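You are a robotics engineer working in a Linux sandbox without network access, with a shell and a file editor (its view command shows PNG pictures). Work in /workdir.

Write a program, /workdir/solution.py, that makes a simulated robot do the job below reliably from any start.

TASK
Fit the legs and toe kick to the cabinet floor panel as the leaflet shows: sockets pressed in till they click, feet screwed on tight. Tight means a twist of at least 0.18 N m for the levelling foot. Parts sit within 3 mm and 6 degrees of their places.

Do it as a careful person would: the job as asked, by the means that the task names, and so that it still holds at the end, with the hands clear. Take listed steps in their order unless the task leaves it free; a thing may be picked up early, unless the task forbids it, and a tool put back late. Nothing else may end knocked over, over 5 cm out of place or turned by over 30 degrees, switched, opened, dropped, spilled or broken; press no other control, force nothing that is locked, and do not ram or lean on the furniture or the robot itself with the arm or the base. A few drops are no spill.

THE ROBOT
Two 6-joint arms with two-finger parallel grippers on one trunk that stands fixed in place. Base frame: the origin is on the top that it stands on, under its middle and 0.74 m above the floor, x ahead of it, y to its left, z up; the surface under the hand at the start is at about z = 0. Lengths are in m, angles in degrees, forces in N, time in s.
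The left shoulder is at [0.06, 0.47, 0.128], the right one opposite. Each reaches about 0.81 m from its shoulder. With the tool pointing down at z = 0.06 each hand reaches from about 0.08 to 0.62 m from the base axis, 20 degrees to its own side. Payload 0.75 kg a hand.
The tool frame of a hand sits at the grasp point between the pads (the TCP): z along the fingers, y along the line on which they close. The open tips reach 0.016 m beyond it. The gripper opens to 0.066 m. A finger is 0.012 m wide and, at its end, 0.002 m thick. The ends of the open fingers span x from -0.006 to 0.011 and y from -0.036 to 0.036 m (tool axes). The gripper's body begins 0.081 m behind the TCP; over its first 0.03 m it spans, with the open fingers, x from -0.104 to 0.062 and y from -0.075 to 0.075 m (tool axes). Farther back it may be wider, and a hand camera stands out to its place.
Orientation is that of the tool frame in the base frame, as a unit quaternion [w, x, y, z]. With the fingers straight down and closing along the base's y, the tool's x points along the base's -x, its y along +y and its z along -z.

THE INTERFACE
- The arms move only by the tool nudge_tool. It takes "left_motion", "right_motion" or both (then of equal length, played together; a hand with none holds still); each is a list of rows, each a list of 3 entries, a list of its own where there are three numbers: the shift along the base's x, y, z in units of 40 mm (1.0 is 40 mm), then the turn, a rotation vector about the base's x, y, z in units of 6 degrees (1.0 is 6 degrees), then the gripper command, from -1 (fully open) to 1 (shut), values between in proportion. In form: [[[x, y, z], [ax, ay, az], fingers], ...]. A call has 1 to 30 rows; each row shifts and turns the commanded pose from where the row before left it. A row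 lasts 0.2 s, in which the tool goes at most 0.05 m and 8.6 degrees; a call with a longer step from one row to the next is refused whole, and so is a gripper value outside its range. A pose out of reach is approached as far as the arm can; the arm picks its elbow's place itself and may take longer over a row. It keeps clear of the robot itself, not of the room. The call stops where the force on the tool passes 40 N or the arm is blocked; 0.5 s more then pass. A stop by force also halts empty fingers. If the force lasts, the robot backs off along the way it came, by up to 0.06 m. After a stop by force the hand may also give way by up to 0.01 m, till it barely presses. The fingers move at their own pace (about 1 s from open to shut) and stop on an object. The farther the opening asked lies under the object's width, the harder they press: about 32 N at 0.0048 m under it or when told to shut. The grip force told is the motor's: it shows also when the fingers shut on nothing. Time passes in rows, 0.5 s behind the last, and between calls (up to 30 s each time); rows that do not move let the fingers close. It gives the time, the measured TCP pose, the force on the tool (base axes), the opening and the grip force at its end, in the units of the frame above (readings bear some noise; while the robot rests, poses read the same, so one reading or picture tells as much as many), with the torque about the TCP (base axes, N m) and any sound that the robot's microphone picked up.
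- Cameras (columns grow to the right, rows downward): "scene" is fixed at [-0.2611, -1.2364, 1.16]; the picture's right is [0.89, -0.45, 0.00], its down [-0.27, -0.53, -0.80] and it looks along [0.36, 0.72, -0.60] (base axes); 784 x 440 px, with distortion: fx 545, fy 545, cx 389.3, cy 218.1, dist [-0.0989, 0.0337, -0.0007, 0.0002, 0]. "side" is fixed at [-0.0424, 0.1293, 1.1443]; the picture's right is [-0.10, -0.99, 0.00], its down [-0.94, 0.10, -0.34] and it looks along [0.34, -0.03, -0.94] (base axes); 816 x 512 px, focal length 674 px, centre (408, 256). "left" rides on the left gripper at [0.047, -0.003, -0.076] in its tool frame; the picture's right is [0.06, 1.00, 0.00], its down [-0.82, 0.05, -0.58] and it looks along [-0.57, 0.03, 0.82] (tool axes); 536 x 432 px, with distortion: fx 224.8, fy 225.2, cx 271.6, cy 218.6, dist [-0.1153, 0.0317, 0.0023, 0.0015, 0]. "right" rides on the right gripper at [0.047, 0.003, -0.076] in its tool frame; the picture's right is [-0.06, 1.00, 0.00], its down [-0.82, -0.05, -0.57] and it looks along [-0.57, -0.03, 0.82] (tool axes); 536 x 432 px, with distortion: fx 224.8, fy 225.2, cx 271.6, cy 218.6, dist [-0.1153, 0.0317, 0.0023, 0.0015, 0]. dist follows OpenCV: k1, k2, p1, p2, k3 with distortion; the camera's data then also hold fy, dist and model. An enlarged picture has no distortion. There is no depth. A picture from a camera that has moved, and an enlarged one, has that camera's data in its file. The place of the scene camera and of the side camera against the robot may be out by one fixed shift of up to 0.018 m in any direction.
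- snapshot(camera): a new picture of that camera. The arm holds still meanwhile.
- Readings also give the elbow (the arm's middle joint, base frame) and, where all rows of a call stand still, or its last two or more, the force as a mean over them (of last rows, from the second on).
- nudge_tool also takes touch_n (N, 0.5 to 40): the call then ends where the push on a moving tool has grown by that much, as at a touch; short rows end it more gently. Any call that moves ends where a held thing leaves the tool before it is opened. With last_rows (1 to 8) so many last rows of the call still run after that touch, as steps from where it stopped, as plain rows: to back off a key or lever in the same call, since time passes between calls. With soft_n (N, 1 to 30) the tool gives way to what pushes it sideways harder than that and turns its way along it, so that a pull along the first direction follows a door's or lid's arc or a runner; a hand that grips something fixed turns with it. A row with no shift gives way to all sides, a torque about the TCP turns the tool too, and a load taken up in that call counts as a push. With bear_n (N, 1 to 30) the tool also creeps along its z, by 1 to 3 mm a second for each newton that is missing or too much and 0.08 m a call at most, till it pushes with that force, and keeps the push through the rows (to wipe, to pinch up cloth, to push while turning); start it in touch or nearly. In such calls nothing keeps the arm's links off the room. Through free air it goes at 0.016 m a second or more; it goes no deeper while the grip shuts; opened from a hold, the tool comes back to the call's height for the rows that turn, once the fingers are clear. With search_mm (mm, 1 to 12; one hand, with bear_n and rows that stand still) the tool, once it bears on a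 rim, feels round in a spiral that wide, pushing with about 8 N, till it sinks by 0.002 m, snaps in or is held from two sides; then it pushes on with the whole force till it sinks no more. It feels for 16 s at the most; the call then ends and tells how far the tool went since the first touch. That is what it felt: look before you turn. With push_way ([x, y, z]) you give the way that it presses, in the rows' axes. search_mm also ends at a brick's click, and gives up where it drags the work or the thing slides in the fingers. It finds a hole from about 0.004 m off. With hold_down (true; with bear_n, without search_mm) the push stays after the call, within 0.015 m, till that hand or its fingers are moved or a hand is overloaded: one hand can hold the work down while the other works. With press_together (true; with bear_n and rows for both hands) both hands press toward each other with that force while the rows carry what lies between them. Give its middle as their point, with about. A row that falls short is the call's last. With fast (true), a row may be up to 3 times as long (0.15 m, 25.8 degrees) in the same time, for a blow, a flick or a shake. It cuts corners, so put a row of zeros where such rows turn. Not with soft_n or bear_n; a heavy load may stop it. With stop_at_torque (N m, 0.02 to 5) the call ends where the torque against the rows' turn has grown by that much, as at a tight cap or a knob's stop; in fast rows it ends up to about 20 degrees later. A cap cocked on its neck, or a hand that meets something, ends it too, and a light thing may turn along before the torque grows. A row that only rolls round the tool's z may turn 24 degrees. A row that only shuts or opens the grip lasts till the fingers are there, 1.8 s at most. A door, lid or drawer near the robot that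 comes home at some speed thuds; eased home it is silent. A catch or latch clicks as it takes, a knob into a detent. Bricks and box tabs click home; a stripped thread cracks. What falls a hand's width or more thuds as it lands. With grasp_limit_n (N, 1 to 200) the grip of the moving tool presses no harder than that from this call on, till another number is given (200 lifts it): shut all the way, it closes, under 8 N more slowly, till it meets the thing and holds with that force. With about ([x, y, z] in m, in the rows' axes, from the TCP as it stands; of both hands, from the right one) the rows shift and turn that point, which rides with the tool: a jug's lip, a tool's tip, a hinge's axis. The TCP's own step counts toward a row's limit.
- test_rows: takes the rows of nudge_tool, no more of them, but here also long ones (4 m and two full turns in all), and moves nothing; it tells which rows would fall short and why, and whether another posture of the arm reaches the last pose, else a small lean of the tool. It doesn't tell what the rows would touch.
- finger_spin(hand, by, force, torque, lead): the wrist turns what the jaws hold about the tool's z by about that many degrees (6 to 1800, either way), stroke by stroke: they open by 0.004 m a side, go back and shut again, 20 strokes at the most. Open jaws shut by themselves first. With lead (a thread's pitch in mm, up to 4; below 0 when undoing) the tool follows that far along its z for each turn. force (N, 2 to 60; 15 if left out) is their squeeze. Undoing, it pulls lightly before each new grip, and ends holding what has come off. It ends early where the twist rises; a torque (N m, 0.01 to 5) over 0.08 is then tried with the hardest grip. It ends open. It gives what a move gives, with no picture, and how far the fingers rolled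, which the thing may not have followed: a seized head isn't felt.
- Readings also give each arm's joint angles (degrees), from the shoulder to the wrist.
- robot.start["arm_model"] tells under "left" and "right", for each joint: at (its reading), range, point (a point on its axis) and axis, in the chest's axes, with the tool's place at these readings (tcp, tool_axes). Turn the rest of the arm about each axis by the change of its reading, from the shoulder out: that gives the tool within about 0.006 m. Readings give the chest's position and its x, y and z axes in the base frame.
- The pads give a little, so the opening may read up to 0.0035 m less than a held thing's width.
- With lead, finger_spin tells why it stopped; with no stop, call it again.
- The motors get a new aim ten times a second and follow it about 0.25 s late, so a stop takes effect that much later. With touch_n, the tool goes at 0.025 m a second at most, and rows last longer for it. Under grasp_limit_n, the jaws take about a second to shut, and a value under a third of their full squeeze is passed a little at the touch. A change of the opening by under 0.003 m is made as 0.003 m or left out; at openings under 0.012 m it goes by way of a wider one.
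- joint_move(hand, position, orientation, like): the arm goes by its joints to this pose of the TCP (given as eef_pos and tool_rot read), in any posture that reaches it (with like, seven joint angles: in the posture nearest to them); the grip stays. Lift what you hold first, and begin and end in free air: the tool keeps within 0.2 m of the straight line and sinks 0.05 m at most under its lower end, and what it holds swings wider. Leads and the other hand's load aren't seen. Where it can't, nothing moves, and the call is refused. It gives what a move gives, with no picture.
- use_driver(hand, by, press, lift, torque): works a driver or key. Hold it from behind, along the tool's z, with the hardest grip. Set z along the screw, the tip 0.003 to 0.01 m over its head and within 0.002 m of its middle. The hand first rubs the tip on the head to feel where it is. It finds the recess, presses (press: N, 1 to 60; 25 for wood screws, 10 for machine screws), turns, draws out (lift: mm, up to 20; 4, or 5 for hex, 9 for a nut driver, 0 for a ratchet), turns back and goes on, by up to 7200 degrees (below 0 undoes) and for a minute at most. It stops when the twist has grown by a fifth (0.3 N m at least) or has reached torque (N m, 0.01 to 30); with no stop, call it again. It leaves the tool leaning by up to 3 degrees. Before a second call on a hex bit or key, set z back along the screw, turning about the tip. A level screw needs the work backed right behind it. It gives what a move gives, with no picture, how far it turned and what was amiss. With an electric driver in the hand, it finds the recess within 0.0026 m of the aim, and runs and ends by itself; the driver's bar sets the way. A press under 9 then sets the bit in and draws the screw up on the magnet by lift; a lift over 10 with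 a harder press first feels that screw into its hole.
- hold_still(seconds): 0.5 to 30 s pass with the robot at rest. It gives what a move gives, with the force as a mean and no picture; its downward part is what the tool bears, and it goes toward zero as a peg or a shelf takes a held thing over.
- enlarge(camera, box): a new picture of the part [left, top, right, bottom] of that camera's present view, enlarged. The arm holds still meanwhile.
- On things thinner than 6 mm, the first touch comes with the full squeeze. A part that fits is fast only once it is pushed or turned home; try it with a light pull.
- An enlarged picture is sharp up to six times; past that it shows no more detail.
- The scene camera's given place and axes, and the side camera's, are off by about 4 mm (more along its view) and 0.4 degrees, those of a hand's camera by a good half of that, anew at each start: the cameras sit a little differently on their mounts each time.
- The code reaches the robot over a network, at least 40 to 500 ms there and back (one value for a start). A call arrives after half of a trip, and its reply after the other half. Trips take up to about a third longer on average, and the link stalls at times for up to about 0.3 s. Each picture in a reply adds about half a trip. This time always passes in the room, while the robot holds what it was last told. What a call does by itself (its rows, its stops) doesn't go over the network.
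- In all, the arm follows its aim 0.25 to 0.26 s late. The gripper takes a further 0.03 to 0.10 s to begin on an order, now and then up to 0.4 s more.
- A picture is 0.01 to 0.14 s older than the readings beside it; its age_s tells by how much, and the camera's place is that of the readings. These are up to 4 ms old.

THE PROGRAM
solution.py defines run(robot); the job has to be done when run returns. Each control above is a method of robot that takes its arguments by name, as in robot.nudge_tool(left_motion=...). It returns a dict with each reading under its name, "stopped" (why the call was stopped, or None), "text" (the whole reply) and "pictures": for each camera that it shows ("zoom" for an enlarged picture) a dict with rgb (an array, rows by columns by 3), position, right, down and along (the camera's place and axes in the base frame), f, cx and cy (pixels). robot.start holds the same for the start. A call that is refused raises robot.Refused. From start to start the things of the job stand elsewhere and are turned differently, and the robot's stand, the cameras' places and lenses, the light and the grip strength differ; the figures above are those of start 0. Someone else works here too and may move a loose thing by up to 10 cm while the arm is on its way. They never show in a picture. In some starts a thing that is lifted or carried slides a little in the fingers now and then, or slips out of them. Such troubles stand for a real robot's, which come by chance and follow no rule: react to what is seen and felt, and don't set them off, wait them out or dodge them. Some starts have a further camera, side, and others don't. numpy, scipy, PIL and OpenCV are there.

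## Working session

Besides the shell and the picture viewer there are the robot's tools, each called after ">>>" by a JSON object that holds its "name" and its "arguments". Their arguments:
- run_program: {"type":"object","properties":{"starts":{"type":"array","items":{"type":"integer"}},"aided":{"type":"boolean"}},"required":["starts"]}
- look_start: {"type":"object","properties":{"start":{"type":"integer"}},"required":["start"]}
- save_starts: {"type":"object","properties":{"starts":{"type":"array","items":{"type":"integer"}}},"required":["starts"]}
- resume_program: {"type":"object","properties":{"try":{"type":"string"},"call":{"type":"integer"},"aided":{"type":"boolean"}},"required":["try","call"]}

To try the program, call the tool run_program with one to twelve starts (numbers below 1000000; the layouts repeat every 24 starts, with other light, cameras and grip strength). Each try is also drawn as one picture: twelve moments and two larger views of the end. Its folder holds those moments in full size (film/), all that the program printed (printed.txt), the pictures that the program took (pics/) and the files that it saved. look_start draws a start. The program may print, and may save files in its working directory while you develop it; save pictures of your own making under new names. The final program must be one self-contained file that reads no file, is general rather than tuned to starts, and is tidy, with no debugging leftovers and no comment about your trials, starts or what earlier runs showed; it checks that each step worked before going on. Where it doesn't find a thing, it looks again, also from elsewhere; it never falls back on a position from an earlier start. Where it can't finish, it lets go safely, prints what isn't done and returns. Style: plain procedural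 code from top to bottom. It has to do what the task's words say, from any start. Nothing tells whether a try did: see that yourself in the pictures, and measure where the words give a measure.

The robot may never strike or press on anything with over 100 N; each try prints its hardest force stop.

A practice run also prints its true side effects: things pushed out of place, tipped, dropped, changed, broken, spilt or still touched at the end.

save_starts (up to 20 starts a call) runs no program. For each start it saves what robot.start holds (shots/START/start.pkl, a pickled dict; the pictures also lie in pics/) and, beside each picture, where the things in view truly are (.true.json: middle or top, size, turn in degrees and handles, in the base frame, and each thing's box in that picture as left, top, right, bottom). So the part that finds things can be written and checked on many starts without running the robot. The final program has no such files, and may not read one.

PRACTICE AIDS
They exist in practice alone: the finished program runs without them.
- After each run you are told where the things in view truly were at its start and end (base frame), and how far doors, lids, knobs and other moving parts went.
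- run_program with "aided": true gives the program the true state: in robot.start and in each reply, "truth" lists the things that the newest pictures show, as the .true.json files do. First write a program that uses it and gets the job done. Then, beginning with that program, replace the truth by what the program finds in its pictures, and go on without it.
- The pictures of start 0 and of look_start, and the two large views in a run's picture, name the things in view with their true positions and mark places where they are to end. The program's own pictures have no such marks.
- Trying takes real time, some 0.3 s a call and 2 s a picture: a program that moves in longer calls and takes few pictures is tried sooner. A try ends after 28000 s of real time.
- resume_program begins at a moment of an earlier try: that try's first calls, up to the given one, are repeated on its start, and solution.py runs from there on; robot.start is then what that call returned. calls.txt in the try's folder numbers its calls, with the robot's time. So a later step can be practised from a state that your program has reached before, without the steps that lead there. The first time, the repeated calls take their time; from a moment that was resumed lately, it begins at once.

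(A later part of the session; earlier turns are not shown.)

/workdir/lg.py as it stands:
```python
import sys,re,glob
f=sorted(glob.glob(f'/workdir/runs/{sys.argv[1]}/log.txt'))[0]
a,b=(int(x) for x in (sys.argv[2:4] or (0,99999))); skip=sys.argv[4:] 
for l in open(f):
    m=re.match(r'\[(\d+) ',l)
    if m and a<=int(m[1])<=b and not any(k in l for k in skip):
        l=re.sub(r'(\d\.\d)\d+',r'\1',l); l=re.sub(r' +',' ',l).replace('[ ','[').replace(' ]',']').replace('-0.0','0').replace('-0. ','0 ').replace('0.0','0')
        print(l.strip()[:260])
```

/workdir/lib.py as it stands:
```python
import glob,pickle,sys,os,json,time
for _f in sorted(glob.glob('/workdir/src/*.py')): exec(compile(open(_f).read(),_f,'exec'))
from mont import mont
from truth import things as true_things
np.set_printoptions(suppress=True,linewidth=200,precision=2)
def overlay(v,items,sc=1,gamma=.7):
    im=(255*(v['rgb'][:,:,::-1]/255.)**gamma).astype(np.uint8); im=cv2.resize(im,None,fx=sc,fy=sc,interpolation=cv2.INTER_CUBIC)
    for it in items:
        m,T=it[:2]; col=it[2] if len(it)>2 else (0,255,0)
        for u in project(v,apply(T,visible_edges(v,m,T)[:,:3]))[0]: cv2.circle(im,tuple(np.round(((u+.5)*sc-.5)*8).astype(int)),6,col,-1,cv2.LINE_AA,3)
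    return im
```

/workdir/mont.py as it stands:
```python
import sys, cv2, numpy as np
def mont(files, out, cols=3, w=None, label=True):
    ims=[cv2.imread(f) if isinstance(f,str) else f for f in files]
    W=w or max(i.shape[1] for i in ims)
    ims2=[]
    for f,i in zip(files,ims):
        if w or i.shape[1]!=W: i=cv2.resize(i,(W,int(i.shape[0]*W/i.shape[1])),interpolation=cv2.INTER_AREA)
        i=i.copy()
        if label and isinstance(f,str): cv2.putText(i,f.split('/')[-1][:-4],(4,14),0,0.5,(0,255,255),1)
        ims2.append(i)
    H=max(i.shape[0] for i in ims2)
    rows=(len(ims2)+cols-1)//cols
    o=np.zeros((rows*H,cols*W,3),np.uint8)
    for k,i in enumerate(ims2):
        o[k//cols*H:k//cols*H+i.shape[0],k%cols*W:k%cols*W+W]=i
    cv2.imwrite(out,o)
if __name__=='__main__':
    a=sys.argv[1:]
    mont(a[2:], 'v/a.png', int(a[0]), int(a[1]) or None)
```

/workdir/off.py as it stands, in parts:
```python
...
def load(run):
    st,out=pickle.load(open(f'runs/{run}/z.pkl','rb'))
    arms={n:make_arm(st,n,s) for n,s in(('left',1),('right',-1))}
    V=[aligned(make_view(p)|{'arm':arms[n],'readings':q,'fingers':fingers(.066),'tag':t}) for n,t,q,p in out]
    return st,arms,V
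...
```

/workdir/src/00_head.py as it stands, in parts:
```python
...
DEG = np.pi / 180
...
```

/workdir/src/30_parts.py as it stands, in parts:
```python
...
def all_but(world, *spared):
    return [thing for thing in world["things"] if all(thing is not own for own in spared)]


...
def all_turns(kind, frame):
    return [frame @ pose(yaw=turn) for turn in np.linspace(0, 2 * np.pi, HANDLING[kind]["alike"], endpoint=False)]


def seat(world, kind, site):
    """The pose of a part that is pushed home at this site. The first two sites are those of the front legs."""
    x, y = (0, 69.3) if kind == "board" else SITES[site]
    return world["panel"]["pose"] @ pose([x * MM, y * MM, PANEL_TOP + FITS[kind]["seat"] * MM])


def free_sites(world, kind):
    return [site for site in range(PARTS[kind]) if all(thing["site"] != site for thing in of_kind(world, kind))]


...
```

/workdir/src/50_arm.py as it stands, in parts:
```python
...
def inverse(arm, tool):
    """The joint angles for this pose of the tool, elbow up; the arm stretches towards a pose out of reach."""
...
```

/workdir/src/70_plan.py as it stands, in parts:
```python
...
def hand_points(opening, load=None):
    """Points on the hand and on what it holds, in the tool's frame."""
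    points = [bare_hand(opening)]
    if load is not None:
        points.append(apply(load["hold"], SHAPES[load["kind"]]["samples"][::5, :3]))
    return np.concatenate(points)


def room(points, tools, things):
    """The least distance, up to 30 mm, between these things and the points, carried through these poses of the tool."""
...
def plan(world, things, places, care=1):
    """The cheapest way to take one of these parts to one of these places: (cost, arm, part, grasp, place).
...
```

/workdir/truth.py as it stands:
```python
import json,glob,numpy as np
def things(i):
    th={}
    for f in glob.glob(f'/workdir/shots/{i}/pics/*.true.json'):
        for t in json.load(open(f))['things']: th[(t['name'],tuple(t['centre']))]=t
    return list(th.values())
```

```bash
cd /workdir; sed -i "s#runs/{sys.argv\[1\]}\*/log.txt#runs/{sys.argv[1]}/log.txt#" lg.py; python lg.py 027_start2 0 9999 checkpoint settle "    in " found gap heard | cut -c1-150 | grep  "plan\|inserted\|lost" | head -50; echo;  python lg.py 027_start9 0 9999 checkpoint settle "    in " found gap snap| cut -c1-200 | grep  "plan\|inserted\|lost\|call\|spare" | head -60
```

```text
[66 139] plan socket 0 0 left 0 [0.1 0.3 0.] [0.1 0 0]
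[89 181] inserted socket True True -0.2 misses 0 force 21
[93 183] plan socket 1.0 1.0 left 0 [0.3 0.2 -0.] [0.1 0 0]
[118 219] inserted socket True True 0.3 misses 0 force 15
[122 222] plan socket 1.2 1.2 left 0 [0.1 0.1 -0.] [0.4 0 0]
[146 256] inserted socket True True -0.5 misses 0 force 13
[150 258] plan socket 17.3 3.4 left 0 [0.3 0.1 -0.] [0.3 0 0]
[164 282] plan socket 0.4 0.4 right 0 [0.3 0. 0] [0.4 0 0]
[187 317] inserted socket True True 1.1 misses 0 force 16
[191 320] plan leg 0 0 right 0 [0.1 -0.3 0.] [0.1 0 0]
[212 351] inserted leg True True 0.1 misses 0 force 10
[216 354] plan leg 0 0 right 0 [0.4 -0.3 0.] [0.1 0 0]
[239 388] inserted leg True True 0.3 misses 0 force 11
[243 391] plan leg 0.3 0.3 right 0 [0.3 -0.5 0.] [0.4 0 0]
[268 428] inserted leg True True -0.2 misses 0 force 5
[272 431] plan leg 8.5 4.3 right 0 [0.2 -0.2 -0.] [0.3 0 0]
[287 456] plan leg 1.2 1.2 left 8 [0.3 0. 0] [0.4 0 0]
[303 486] plan leg 1.2 1.2 left 8 [0.3 0 0] [0.4 0 0]
[321 514] plan leg 1.2 1.2 left 8 [0.3 0 0] [0.4 0 0]
[341 543] plan leg 1.2 1.2 left 8 [0.3 0 0] [0.4 0 0]
[360 571] plan leg 1.2 1.2 left 8 [0.3 0 0] [0.4 0 0]
[376 596] plan leg 1.2 1.2 left 8 [0.3 0 0] [0.4 0 0]
[390 618] plan leg 1.2 1.2 left 8 [0.3 0 0] [0.4 0 0]
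[409 647] plan leg 1.2 1.2 left 8 [0.3 0 0] [0.4 0 0]
[432 681] plan leg 1.2 1.2 left 8 [0.3 0 0] [0.4 0 0]
[452 710] plan leg 1.2 1.2 left 8 [0.3 0 0] [0.4 0 0]
[467 733] plan leg 1.2 1.2 left 8 [0.3 0 0] [0.4 0 0]
[483 758] plan leg 1.2 1.2 left 8 [0.3 0 0] [0.4 0 0]
[501 785] plan leg 1.2 1.2 left 8 [0.3 0 0] [0.4 0 0]
[517 810] plan leg 1.2 1.2 left 8 [0.3 0 0] [0.4 0 0]
[535 837] plan leg 1.2 1.2 left 8 [0.3 0 0] [0.4 0 0]
[552 862] plan leg 1.2 1.2 left 8 [0.3 0 0] [0.4 0 0]
[568 887] plan leg 1.2 1.2 left 8 [0.3 0 0] [0.4 0 0]
[583 910] plan leg 1.2 1.2 left 8 [0.3 0 0] [0.4 0 0]
[600 935] plan leg 1.2 1.2 left 8 [0.3 0 0] [0.4 0 0]
[619 963] plan leg 1.2 1.2 left 8 [0.3 0 0] [0.4 0 0]
[635 987] plan leg 1.2 1.2 left 8 [0.3 0 0] [0.4 0 0]
[650 1011] plan leg 1.2 1.2 left 8 [0.3 0 0] [0.4 0 0]
[667 1036] plan leg 1.2 1.2 left 8 [0.3 0 0] [0.4 0 0]
[686 1065] plan leg 1.2 1.2 left 8 [0.3 0 0] [0.4 0 0]

[62 153] plan socket 0 0 left 0 [0.2 0.4 0.] [0.3 0 0]
[95 218] inserted socket True True 0 misses 3 force 23
[99 221] plan socket 0 0 left 0 [0.4 0.4 -0.] [0.2 0 0]
[127 271] inserted socket True True 0.3 misses 2 force 21
[131 274] plan socket 7.4 3.3 left 0 [0.1 0.2 0.] [0.3 0 0]
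[144 303] plan socket 0 0 right 0 [0.3 0 0] [0.3 -0.1 0]
[164 342] inserted socket True True 0 misses 0 force 21
[168 345] plan socket 7.3 3.3 left 0 [0.1 0.1 -0.] [0.3 0 0]
[183 379] plan socket 0 0 right 0 [0.3 0 0] [0.2 -0.1 0]
[203 418] inserted socket True True 0 misses 0 force 17
[207 421] plan leg 0 0 right 0 [0.5 -0.2 0.] [0.2 -0.1 0]
[231 464] inserted leg True True 0.1 misses 0 force 6
[235 467] plan leg 0 0 right 0 [0 -0.2 -0.] [0.3 -0.1 0]
[254 500] inserted leg True True 0.6 misses 0 force 12
[258 504] plan leg 1.2 1.2 right 8 [0.4 -0.2 -0.] [0.2 0 0]
[283 547] inserted leg True True 0.6 misses 0 force 11
[287 551] plan leg 8.6 3.1 right 0 [0.2 -0.4 -0.] [0.1 0 0.]
[306 590] plan leg 0 0 left 0 [0.1 0 -0.] [0.3 0 0]
[345 657] inserted leg True True 0.5 misses 5 force 10
[349 661] plan clip 0.1 0.1 left 0 [0.2 0.2 0.] [0.3 0 0]
[377 708] inserted clip True True 0.2 misses 0 force 10
[381 712] plan clip inf 3.1 left 0 [0.3 0.2 0.] [0.1 0 0.]
[395 740] plan clip 0 0 right 0 [0.1 0 -0.] [0.3 -0.1 0]
[400 756] call nudge_tool {} | stops so far: 1, the hardest at 44 N stopped in row 3 (right hand): the force on the tool passed its limit at 44 N (the readings are from after the stop); the commanded 
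[400 756] lost clip [0.1 0 -0.]
[404 767] plan clip 0 0 right 0 [0.1 0 -0.] [0.3 -0.1 0]
[408 779] call nudge_tool {} | stops so far: 2, the hardest at 47 N stopped in row 3 (right hand): the force on the tool passed its limit at 47 N (the readings are from after the stop); the commanded 
[408 779] lost clip [0.1 0 -0.]
[412 789] plan clip 0 0 right 0 [0.1 0 -0.] [0.3 -0.1 0]
[416 802] call nudge_tool {} | stops so far: 3, the hardest at 48 N stopped in row 3 (right hand): the force on the tool passed its limit at 48 N (the readings are from after the stop); the commanded 
[416 802] lost clip [0.1 0 -0.]
[420 812] plan clip 0 0 right 0 [0.1 0 -0.] [0.3 -0.1 0]
[424 824] call nudge_tool {} | stops so far: 4, the hardest at 48 N stopped in row 3 (right hand): the force on the tool passed its limit at 47 N (the readings are from after the stop); the commanded 
[424 824] lost clip [0.1 0 -0.]
[428 834] plan clip 0 0 right 0 [0.1 0 -0.] [0.3 -0.1 0]
[432 846] call nudge_tool {} | stops so far: 5, the hardest at 48 N stopped in row 3 (right hand): the force on the tool passed its limit at 43 N (the readings are from after the stop); the commanded 
[432 846] lost clip [0.1 0 -0.]
[436 857] plan clip 0 0 right 0 [0.1 0 -0.] [0.3 -0.1 0]
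[440 869] call nudge_tool {} | stops so far: 6, the hardest at 50 N stopped in row 3 (right hand): the force on the tool passed its limit at 50 N (the readings are from after the stop); the commanded 
[440 869] lost clip [0.1 0 -0.]
[444 879] plan clip 0 0 right 0 [0.1 0 -0.] [0.3 -0.1 0]
[448 891] call nudge_tool {} | stops so far: 7, the hardest at 50 N stopped in row 3 (right hand): the force on the tool passed its limit at 44 N (the readings are from after the stop); the commanded 
[448 891] lost clip [0.1 0 -0.]
[452 901] plan clip 0 0 right 0 [0.1 0 -0.] [0.3 -0.1 0]
[456 913] call nudge_tool {} | stops so far: 8, the hardest at 50 N stopped in row 3 (right hand): the force on the tool passed its limit at 42 N (the readings are from after the stop); the commanded 
[456 913] lost clip [0.1 0 -0.]
[460 923] plan clip 0 0 right 0 [0.1 0 -0.] [0.3 -0.1 0]
[464 936] call nudge_tool {} | stops so far: 9, the hardest at 50 N stopped in row 3 (right hand): the force on the tool passed its limit at 47 N (the readings are from after the stop); the commanded 
[464 936] lost clip [0.1 0 -0.]
[468 946] plan clip 0 0 right 0 [0.1 0 -0.] [0.3 -0.1 0]
[472 958] call nudge_tool {} | stops so far: 10, the hardest at 50 N stopped in row 3 (right hand): the force on the tool passed its limit at 47 N (the readings are from after the stop); the commanded
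[472 958] lost clip [0.1 0 -0.]
[476 968] plan clip 0 0 right 0 [0.1 0 -0.] [0.3 -0.1 0]
[480 980] call nudge_tool {} | stops so far: 11, the hardest at 50 N stopped in row 3 (right hand): the force on the tool passed its limit at 49 N (the readings are from after the stop); the commanded
[480 980] lost clip [0.1 0 -0.]
[484 991] plan clip 0 0 right 0 [0.1 0 -0.] [0.3 -0.1 0]
[488 1003] call nudge_tool {} | stops so far: 12, the hardest at 50 N stopped in row 3 (right hand): the force on the tool passed its limit at 46 N (the readings are from after the stop); the commande
[488 1003] lost clip [0.1 0 -0.]
[492 1013] plan clip 0 0 right 0 [0.1 0 -0.] [0.3 -0.1 0]
[496 1025] call nudge_tool {} | stops so far: 13, the hardest at 50 N stopped in row 3 (right hand): the force on the tool passed its limit at 47 N (the readings are from after the stop); the commande
```

```bash
cd /workdir; python lg.py 027_start21 121 128 found; python lg.py 027_start21 192 222 found|cut -c1-140;  echo; python lg.py 027_start2 287 322 found | cut -c1-140; echo; python lg.py 027_start9 388 408 found | cut -c1-330; grep "^\[400" runs/027_start9/log.txt | head -1
```

```text
[121 248] panel True 0.8 [0 0.2 0 0 0 0] [0.1 0.3 0.4 0.2 0.1 0.1]
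[121 248] seated socket 1 True [0.1 0.2 -0.1 0 0 0] ([0.3, 0, 0], 166.0, 0, [0, 0])
[121 248] checkpoint loop
[121 248] plan socket 7.8 3.1 left 0 [0 0.1 -0.] [0.2 0 0]
[121 248] route spare 14
[124 259] seen socket 1.1 [-1.2 0.7 -0.3 0 0 0.1]
[125 261] settle [1.8 2.3 -0.1] [0 0 0.5] [0 0.5 0.3 0 0 0.2]
[126 262] settle [-0.4 -1.0 1.0] [-0.7 0.6 0.1] [0 0.4 0.1 0 0 0.2]
[127 264] gap 54.8 [0.2 0.6 -1.2 0.6 -0.6 -0.1]
[128 265] lost socket [0 0.1 -0.]
[128 265] look again at [0 0.1 -0.]
[128 265] route spare 14
[192 398] panel True 0.9 [-0.1 0 0.2 0 0 0] [0.3 0.8 0.7 0.2 0.2 0.2]
[192 398] seated socket 0 True [0 0.4 0.3 0 0 0] ([0.3, 0, 0], 166.0, 0, [0, 0])
[192 398] checkpoint loop
[192 398] plan socket 8.4 11.0 left 16 [0.2 0.4 -0.] [0.4 0 0]
[195 409] seen socket 1.0 [-1.0 -0.2 1.6 0 0 -0.4]
[196 411] settle [-1.0 0.4 -16.5] [0 -0.2 -0.] [0 0.5 0.3 0 0 -0.2]
[197 412] settle [-0.8 0.5 -16.3] [0 -0.3 0] [-0.3 0.5 0.3 0 0 -0.2]
[198 413] settle [-0.7 0.5 -16.2] [0 -0.2 0] [-0.3 0.5 0.3 0 0 -0.2]
[199 414] settle [-0.6 0.6 -16.1] [0 -0.3 0] [-0.3 0.5 0.3 0 0 -0.2]
[200 415] settle [-0.5 0.6 -16.0] [0 -0.3 0] [-0.3 0.5 0.3 0 0 -0.2]
[201 416] settle [-0.3 0.7 -15.9] [0 -0.3 0] [-0.3 0.5 0.3 0 0 -0.2]
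[202 417] lost socket [0.2 0.4 0.]
[202 417] look again at [0.2 0.4 0.]
[209 440] checkpoint loop
[209 440] plan socket 8.4 11.0 left 16 [0.2 0.4 0.] [0.4 0 0]
[211 446] seen socket 1.0 [-0.1 0 -0.2 0 0 0.1]
[212 448] settle [0.7 2.6 -19.0] [0.2 -0.4 0.3] [-0.3 0.5 0.3 0 0 -0.2]
[213 449] settle [0.9 2.7 -18.9] [0.2 -0.4 0.3] [-0.3 0.5 0.3 0 0 -0.2]
[214 450] settle [1. 2.7 -18.8] [0.2 -0.4 0.3] [-0.3 0.5 0.3 0 0 -0.2]
[215 451] settle [1.1 2.7 -18.7] [0.2 -0.4 0.3] [-0.3 0.5 0.3 0 0 -0.2]
[216 452] settle [1.1 2.7 -18.6] [0.2 -0.4 0.3] [-0.3 0.5 0.3 0 0 -0.2]
[217 453] settle [1.2 2.6 -18.7] [0.2 -0.4 0.3] [-0.3 0.5 0.3 0 0 -0.2]
[218 454] lost socket [0.2 0.4 -0.]
[218 454] look again at [0.2 0.4 -0.]

[287 456] left 1.1 [-0.8 0 -3.5 -0.4 0.1 -0.7] ([0.3, 0, 0], -44.0, 0, [0, 0.1])
[287 456] checkpoint loop
[287 456] plan leg 1.2 1.2 left 8 [0.3 0. 0] [0.4 0 0]
[290 466] seen leg 1.1 [0 0 0.1 0 0.1 0]
[291 467] settle [0.5 -0.4 -1.3] [0.5 0.4 0.1] [0.1 0.5 0.3 0 0 0.1]
[292 469] gap 28.8 [-0.8 0.9 -1.6 -0.2 -0.2 0]
[294 473] panel True 0.4 [-0.5 -0.9 -0.2 0 0.1 -0.1] [0.3 0.2 0.5 0.2 0.2 0.1]
[294 473] panel True 0.4 [-0.4 -0.9 -0.2 0. 0.1 -0.1] [0.3 0.2 0.5 0.2 0.2 0.1]
[294 473] panel True 0.4 [-0.5 -0.9 -0.2 0. 0.1 -0.1] [0.3 0.2 0.5 0.2 0.2 0.1]
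[294 473] panel True 0.1 [43.0 -29.1 -0.8 0.1 0 -90.1] [0.8 0.3 1.0 0.2 0.2 0.1]
[294 473] panel True 0.4 [-0.4 -0.9 -0.2 0. 0.1 -0.1] [0.3 0.2 0.5 0.2 0.2 0.1]
[297 480] load 0.9 [0.4 -0.1 -0.5 0.1 0.2 0] 28.8
[298 481] settle [0.8 -2.8 2.2] [-0.5 -0.2 0] [0.3 0.4 0 0 0 0.2]
[299 482] settle [-0.4 0.3 1.2] [0.1 0 0] [0.3 0.4 -0.3 0 0 0.2]
[300 483] down [0.7 -1.4 0 -0.2 0 0]
[303 486] left 1.1 [-0.1 -1.1 0.2 0.2 0.1 0] ([0.3, 0, 0], -43.0, 0, [0, 0.1])
[303 486] checkpoint loop
[303 486] plan leg 1.2 1.2 left 8 [0.3 0 0] [0.4 0 0]
[305 489] seen leg 1.1 [0.1 0.3 0 0 0.1 0.1]
[306 490] settle [0.4 -0.9 -6.4] [0.9 0.3 0.3] [-0.1 0.5 0.3 0 0 0.2]
[307 492] settle [0.8 1.7 -2.] [-0.1 0.1 0] [0 0.4 0.2 0 0 -0.1]
[308 493] settle [0 1.3 -2.8] [0 0 -0.2] [-0.3 -0.5 0.3 0 0 -0.2]
[309 494] settle [-2.0 0 -0.4] [0.1 0 -0.2] [-0.1 -0.5 0.3 0 0 -0.1]
[310 495] settle [-0.4 -0.2 0] [0.2 -0.6 0.3] [0 -0.5 0.3 0 0 0.2]
[311 497] gap 28.8 [0.5 0.7 -0.3 0 0.4 -0.3]
[313 501] panel True 0.4 [-0.6 -1.1 -0.2 0 0.1 -0.1] [0.3 0.2 0.6 0.2 0.2 0.1]
[313 501] panel True 0.4 [-0.6 -1.1 -0.2 0 0.1 -0.1] [0.3 0.2 0.6 0.2 0.2 0.1]
[313 501] panel True 0.4 [-0.6 -1.1 -0.2 0 0.1 -0.1] [0.3 0.2 0.6 0.2 0.2 0.1]
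[313 501] panel True 0.1 [43.2 -29.2 -0.4 0.1 0 -90.1] [0.7 0.3 0.9 0.2 0.2 0.1]
[313 501] panel True 0.4 [-0.6 -1.1 -0.2 0 0.1 -0.1] [0.3 0.2 0.6 0.2 0.2 0.1]
[316 508] load 1.0 [-0.6 1.8 -0.4 0.2 0.4 -0.3] 28.8
[317 509] settle [0.9 1.0 0.8] [-0.1 0 0] [0.1 0.3 0.3 0 0 0]
[318 510] down [-1.0 -0.6 0 0.1 0 -0.1]
[321 514] left 1.0 [-0.8 -0.2 0.2 -0.1 0.1 0] ([0.3, 0, 0], -43.0, 0, [0, 0.1])
[321 514] checkpoint loop
[321 514] plan leg 1.2 1.2 left 8 [0.3 0 0] [0.4 0 0]

[389 732] load 1.4 [-2.6 1.9 0.4 -0.2 -0.5 -0.8] 38.5
[390 734] settle [0.9 -2.0 0.3] [-0.3 -0.2 -0.1] [-0.2 0.5 -0.3 0 0 0.2]
[391 736] settle [0 0.9 0.2] [0.4 0 -0.1] [-0.2 0.5 -0.2 0 0 -0.2]
[392 737] down [0 -0.9 -0.7 -0.2 -0.1 -0.1]
[395 740] left 1.3 [1.9 -2.0 -0.6 0.1 0 0] ([0.1, 0, 0], 0, 0, [0, 0])
[395 740] checkpoint loop
[395 740] plan clip 0 0 right 0 [0.1 0 -0.] [0.3 -0.1 0]
[398 753] seen clip 1.5 [-0.7 1.0 0.3 0 0 0]
[399 755] settle [0.5 -2. -16.6] [-0.5 0.3 -0.1] [-0.3 0.5 0.3 0 0 -0.2]
[400 756] call nudge_tool {} | stops so far: 1, the hardest at 44 N stopped in row 3 (right hand): the force on the tool passed its limit at 44 N (the readings are from after the stop); the commanded pose is now the measured one
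[400 756] lost clip [0.1 0 -0.]
[400 756] look again at [0.1 0 -0.]
[404 767] checkpoint loop
[404 767] plan clip 0 0 right 0 [0.1 0 -0.] [0.3 -0.1 0]
[406 775] seen clip 1.5 [-1.0 -0.2 -0.5 0 0 0]
[407 778] settle [-0.6 -0.7 -17.0] [-0.3 0.1 0] [0.2 0.5 0.3 0 0 -0.2]
[408 779] call nudge_tool {} | stops so far: 2, the hardest at 47 N stopped in row 3 (right hand): the force on the tool passed its limit at 47 N (the readings are from after the stop); the commanded pose is now the measured one
[408 779] lost clip [0.1 0 -0.]
[408 779] look again at [0.1 0 -0.]
[400 756]   call nudge_tool {} | stops so far: 1, the hardest at 44 N stopped in row 3 (right hand): the force on the tool passed its limit at 44 N (the readings are from after the stop); the commanded pose is now the measured one
```

```bash
cd /workdir; python lg.py 027_start21 97 117 found | cut -c1-140; python lg.py 027_start9 72 95 found | cut -c1-140; python lg.py 027_start9 314 345 found | cut -c1-140
```

```text
[97 215] panel False 0.8 [-0.2 0.6 -0.4 0 0 -0.] [0.1 0.3 0.5 0.2 0.1 0.1]
[98 218] settle [0.3 0.5 4.4] [-0.2 -0.3 0.1] [0.3 -0.1 0.3 0 0 0.2]
[99 219] settle [-0.1 0.2 4.5] [-0.4 0.1 0] [0.1 -0.5 0.3 0 0 0.1]
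[100 220] settle [-0.2 0.2 4.5] [-0.4 0 0] [-0.3 -0.5 0.3 0 0 -0.2]
[101 222] settle [1.2 -1.7 1.8] [-0.2 -0.1 0.1] [-0.3 -0.3 -0.2 0 0 -0.1]
[102 223] settle [0.8 -1.6 1.5] [-0.2 0 0.1] [-0.3 -0.4 -0.1 0 0 0.2]
[102 223] checkpoint over
[104 226] in near [0.2 0.7 11.2 -0.1 -0.1 0] [-0.3 2.6 1.4] [0 0.9 -0.1 0.1 0 0] 3.0
[105 228] in near [0.3 -0.3 8.9 -0.2 -0.1 0] [-0.4 2.9 1.8] [0 0.9 0 0.2 0.2 -0.1] 3.0
[106 229] in near [-0.2 -0.3 8.0 -0.1 0 0] [-0.1 2.1 4.0] [0 1.1 0 0.2 0.2 -0.2] 3.0
[107 230] in near [-0.3 -0.4 7.1 -0.2 0 0] [1.1 -3.2 5.8] [0 1.3 0 0.1 0.4 -0.1] 3.0
[108 232] in held [-0.2 -0.8 5.9 -0.2 0 0] [-2.2 9.6 8.4] [0 1.9 0 0 0.2 0] 7.4
[109 233] in held [0 -0.5 4.4 -0.1 0 -0.1] [0. 0.4 15.0] [0 2.6 0 0 0.3 0.1] 7.4
[110 235] in held [-0.2 -0.6 4.1 0 0 -0.1] [-1.6 7.2 18.9] [0 3.2 0.3 0.1 -0.1 0.1] 7.4
[111 236] in held [-0.1 -0.3 0.5 0.2 0 0] [-0.4 3.6 21.0] [0 3.4 0.7 0.1 0 0] 7.4
[112 237] in held [-0.1 -0.3 0.6 0.2 0 -0.1] [0.4 0 28.4] [0 3.6 1.7 0.1 -1.0 0.1] 7.4
[113 239] in held [0. -0.2 0.5 0 0 0] [3.7 -9.7 32.6] [0 4.2 2.1 0.2 -0.1 0] 7.4
[114 240] in held [0.1 -0.2 0.5 -0.1 0 0] [0.6 0.1 31.6] [0.1 4.7 2.2 0.2 0.1 0.1] 5.1
[115 242] in held [0.1 -0.2 0.5 -0.1 0 0] [-0.2 6.2 35.5] [0.2 5.3 2.2 0.1 0.1 0.1] 6.5
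[116 243] call nudge_tool {} | heard: snap
[116 243] in held [0.1 -0.2 0.5 -0.1 0 0] [-0.5 5.7 37.0] [0.2 5.5 2.1 0.1 0.1 0.1] 0.7
[117 245] inserted socket True True 0.6 misses 0 force 34
[72 184] load 1.0 [-2.1 -1.0 0.4 0.2 0.4 -0.3] 51.7
[73 184] panel False 0.9 [-0.1 0.4 0 0 0 0] [0.5 0.1 0.5 0.1 0.2 0.2]
[74 186] settle [-0.4 -1.6 0.9] [0 -0.1 -0.1] [-0.1 0.5 0.3 0 0 0.2]
[74 186] checkpoint over
[76 189] in near [0.2 0.6 9.2 -0.1 0.2 0.3] [-4.6 5.4 1.6] [0 0.5 0 0.1 -0.4 -0.2] 3.0
[77 191] in near [0.2 0.4 9.2 -0.1 0.2 0.1] [-3.0 4.2 4.7] [0 0.8 0 0.2 -0.4 -0.4] 3.0
[78 192] in near [0.6 -0.4 9.2 -0.4 0.1 -0.2] [-2.6 4.0 6.0] [0 1.0 0.2 0.3 -0.3 -0.2] 3.0
[79 194] in near [0.6 -0.4 9.2 -0.4 0.1 -0.2] [0.1 -0.6 9.8] [0 1.3 0.4 0.3 -0.1 0] 3.0
[80 195] in held [0.8 -0.4 9.1 -0.2 0.2 0] [-3.7 5.3 10.8] [0.1 1.7 0.7 -0.3 0.1 0.3] 5.4
[81 197] in held [0.7 -0.3 9.1 0.1 0.2 -0.1] [-2.5 4.4 15.3] [0.2 1.9 1.2 -0.1 -0.2 0.2] 4.2
[82 198] in near [0.6 -0.2 9.0 0.1 0.2 -0.1] [1.7 -1.3 10.1] [0.2 1.1 0.6 0 -0.1 0.3] -10
[83 200] in near [0.5 -0.2 8.9 0.1 0.2 0.2] [-3.6 5.8 4.0] [0.2 0.8 0.5 0 0 0] -3.0
[84 201] in near [0.3 -0.1 8.9 0.2 0.3 0.1] [-0.8 1.2 6.1] [0.2 1.1 0.7 0.1 0 -0.1] 3.0
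[85 203] in near [-1.1 0.6 8.7 0.4 0.6 -0.1] [0 0.8 4.8] [0.1 0.7 0.5 0.1 -0.1 0] -4.1
[86 204] in near [-1.2 0.5 8.2 0.4 0.6 -0.2] [0.9 -1.2 7.8] [0.1 0.9 0.5 0 -0.2 0.3] 3.0
[87 206] in near [-1.2 0.5 7.9 0.4 0.6 -0.2] [-2.6 4.5 5.5] [0.1 0.8 0.5 -0.1 -0.3 0.5] -1.2
[88 207] in near [-1.2 0.4 7.2 0.4 0.5 -0.3] [2.4 -2.9 6.4] [0.1 0.4 0.2 -0.1 -0.5 0.8] -4.1
[89 209] in held [-1.1 0.5 6.1 0 0 -0.4] [3.6 -3.6 9.2] [0.1 0.9 0.5 0 -0.3 0.4] 6.5
[90 210] in held [-1.1 0.6 6.2 0 0 -0.3] [0.9 -0.6 11.8] [0.1 1.5 0.7 0 0 0.3] 6.5
[91 212] in held [-1.0 0.5 5.1 0 0 -0.3] [-0.7 2.1 13.7] [0.1 2.0 0.9 0 0.3 0.3] 6.5
[92 213] in held [-1.2 0.6 4.3 0 0 -0.3] [-1.5 2.8 19.3] [0.1 2.5 1.2 0 0 0.3] 6.5
[93 215] in held [-1.1 0.7 3.9 0.1 0 -0.4] [-3.1 5.3 21.5] [0.1 3. 1.6 0 0 0.3] 6.5
[94 216] call nudge_tool {} | heard: snap
[94 216] in held [-1.1 0.9 0 0.2 0 -0.3] [5.1 -6.7 26.3] [0.1 3.0 2.0 0 0.2 0.3] 6.5
[95 218] inserted socket True True 0 misses 3 force 23
[314 610] gap 28.8 [0.3 -1. -1.0 -0.3 0.2 0]
[316 614] panel True 0.7 [0.7 -0.4 0.6 0 0 -0.1] [0.2 0.1 0.5 0.1 0.1 0.1]
[318 618] load 1.2 [-1.4 1.8 0.2 0.1 -0.1 0] 28.8
[319 618] panel False 0.7 [-0.6 0 0 0 0 0.1] [0.2 0.1 0.2 0 0.1 0]
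[320 620] settle [3.3 -0.4 -2.2] [0.2 -0.3 0] [-0.3 0.5 -0.1 0 0 0.2]
[321 622] settle [0.6 -0.3 1.3] [0 0 0] [-0.3 0.5 -0.3 0 0 0.2]
[321 622] checkpoint over
[323 625] in far [-0.1 1.1 18.3 0.1 0 0.2] [-0.4 1. 2.3] [0. 0.4 0.3 0.2 -0.4 -0.2] 3.0
[324 626] in near [-0.7 0.7 16.8 0 0 0] [1.5 -2.4 6.7] [0 0.7 0 0.2 -0.4 -0.3] 3.0
[325 628] in near [-0.9 0.8 16.6 0 0 0] [-0.7 0.6 5.9] [0 0.8 0 0.1 -0.6 -0.4] 0.4
[326 629] in near [-0.9 0.7 16.5 0 0 0] [-1.1 0.9 4.8] [0. 0.3 -0.1 0.1 -0.8 -0.3] -4.7
[327 631] in near [-0.8 0.7 16.4 0 0 -0.1] [-3.4 3.7 5.2] [0. 0.6 -0.1 0 -0.9 -0.2] 3.0
[328 632] in near [-0.7 0.5 16.4 0 0 0] [-7.7 10.3 1.6] [0. 0.3 -0.2 0 -1.0 -0.2] -3.1
[329 634] in near [-0.7 0.5 16.4 0 0 0] [-1.1 1.1 7.8] [0. 0.6 0 0 -1. -0.1] 3.0
[330 635] in near [-0.7 0.4 16.3 0. 0 0] [-1.2 0.8 2.6] [0 0 -0.3 0 -1. -0.1] -6.5
[331 636] in near [-0.6 0.3 16.4 0 0 0] [-5.3 6.3 2.2] [0. 0.3 -0.2 0 -0.9 -0.1] 3.0
[332 638] in near [-0.6 0.3 16.4 0 0 0] [-3.9 5.6 3.9] [0. 0.5 0 0.1 -1. -0.1] 3.0
[333 640] in near [-0.5 0.3 16.4 0 0. 0] [-1.2 1.0 8.2] [0 0.8 0 0.1 -0.9 0] 3.0
[334 641] in near [-0.6 0.2 16.3 0 0 0] [-2.5 2.3 3.6] [0 0.2 -0.3 -0.1 -0.9 0] -7.1
[335 642] in near [-0.6 0.2 16.3 0 0 0] [-3.6 4.0 4.8] [0 0.5 -0.2 -0.4 -1. 0] 3.0
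[336 644] in near [-0.4 0.2 16.2 0 -0.2 -0.1] [1.5 -3.2 10.8] [-0.1 0.7 0 -0.4 -0.9 0] 2.9
[337 646] in near [0.1 -0.3 16.7 0 -0.3 0.] [-3.1 3.5 1.2] [-0.1 0 -0.5 -0.2 -0.8 0] -10
[338 647] in near [0.4 -0.4 16.8 -0.1 -0.4 -0.1] [-0.1 -1.7 3.1] [-0.1 0.2 -0.3 0 -0.6 0.1] 3.0
[339 648] in near [0.4 -0.3 16.8 0 -0.3 0] [-2.1 2.8 3.6] [-0.1 0.4 -0.1 0.2 -0.3 0.1] 3.0
[340 650] in near [-0.8 0.2 14.4 0.1 0 0.1] [-2.6 4.4 1.7] [0 0.4 0 0.3 -0.3 0] 3.0
[341 651] in near [-0.6 0.3 12.4 0 0.2 0.3] [-1.0 1.9 3.6] [0.1 0.6 -0.2 0.1 -0.1 -0.1] 3.0
[342 653] in held [-0.4 0.6 7.0 0.1 0.1 0.1] [0.1 -0.3 3.5] [0.1 0.6 0 0 -0.1 0] 6.6
[343 654] in held [-0.4 0.5 0.5 0. 0 0] [0.7 -0.9 3.2] [0.1 0.7 -0.1 0 0.2 -0.1] 6.6
[344 656] in held [-0.4 0.5 0.4 0 -0.1 0] [1.4 -2.8 13.3] [0 1.1 0.4 0 -0.8 -0.1] 6.6
[345 657] inserted leg True True 0.5 misses 5 force 10
```

```bash
cd /workdir; sed -n '195,199p' runs/027_start21/calls.txt | cut -c1-600; ls runs/027_start21/pics | tail -3; ls runs/027_start2/*.png | head -20; python - <<'E'
from lib import *
w=pickle.load(open('runs/027_start21/ck192.pkl','rb'))
import lib
th=[t for t in w['things'] if t['kind']=='socket' and t['site'] is None]
places=[p for i in free_sites(w,'socket') for p in all_turns('socket',seat(w,'socket',i))]
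c,arm,t,g,p=plan(w,th,places,3)
T=t['pose']@g; print(T, inverse(arm,T)/DEG, arm['offsets']/DEG)
print(room(hand_points(.066),[T],all_but(w,t,w['panel'])))
E
python mont.py 2 800 runs/027_start2/o294_panel.png runs/027_start21/film/$(ls runs/027_start21/film | sed -n 8p)
```

```text
195 409.7 s enlarge
196 411.2 s nudge_tool
197 412.2 s nudge_tool
198 413.2 s nudge_tool
199 414.2 s nudge_tool
585_zoom.png
587_zoom.json
587_zoom.png
runs/027_start2/film.png
runs/027_start2/o294_panel.png
runs/027_start2/o313_panel.png
runs/027_start2/o329_panel.png
runs/027_start2/o352_panel.png
runs/027_start2/o367_panel.png
runs/027_start2/o382_panel.png
runs/027_start2/o397_panel.png
runs/027_start2/o419_panel.png
runs/027_start2/o442_panel.png
runs/027_start2/o459_panel.png
runs/027_start2/o475_panel.png
runs/027_start2/o490_panel.png
runs/027_start2/o509_panel.png
runs/027_start2/o526_panel.png
runs/027_start2/o542_panel.png
runs/027_start2/o559_panel.png
runs/027_start2/o575_panel.png
runs/027_start2/o591_panel.png
runs/027_start2/o607_panel.png
[[-0.4   0.91  0.12  0.24]
 [ 0.87  0.42 -0.25  0.46]
 [-0.28  0.   -0.96  0.03]
 [ 0.    0.    0.    1.  ]] [-11.98 -21.16 154.52  22.3   45.24 -93.05] [-0.14  0.22 -0.3   2.35 -3.43 -1.46]
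0.020718751929990162
```

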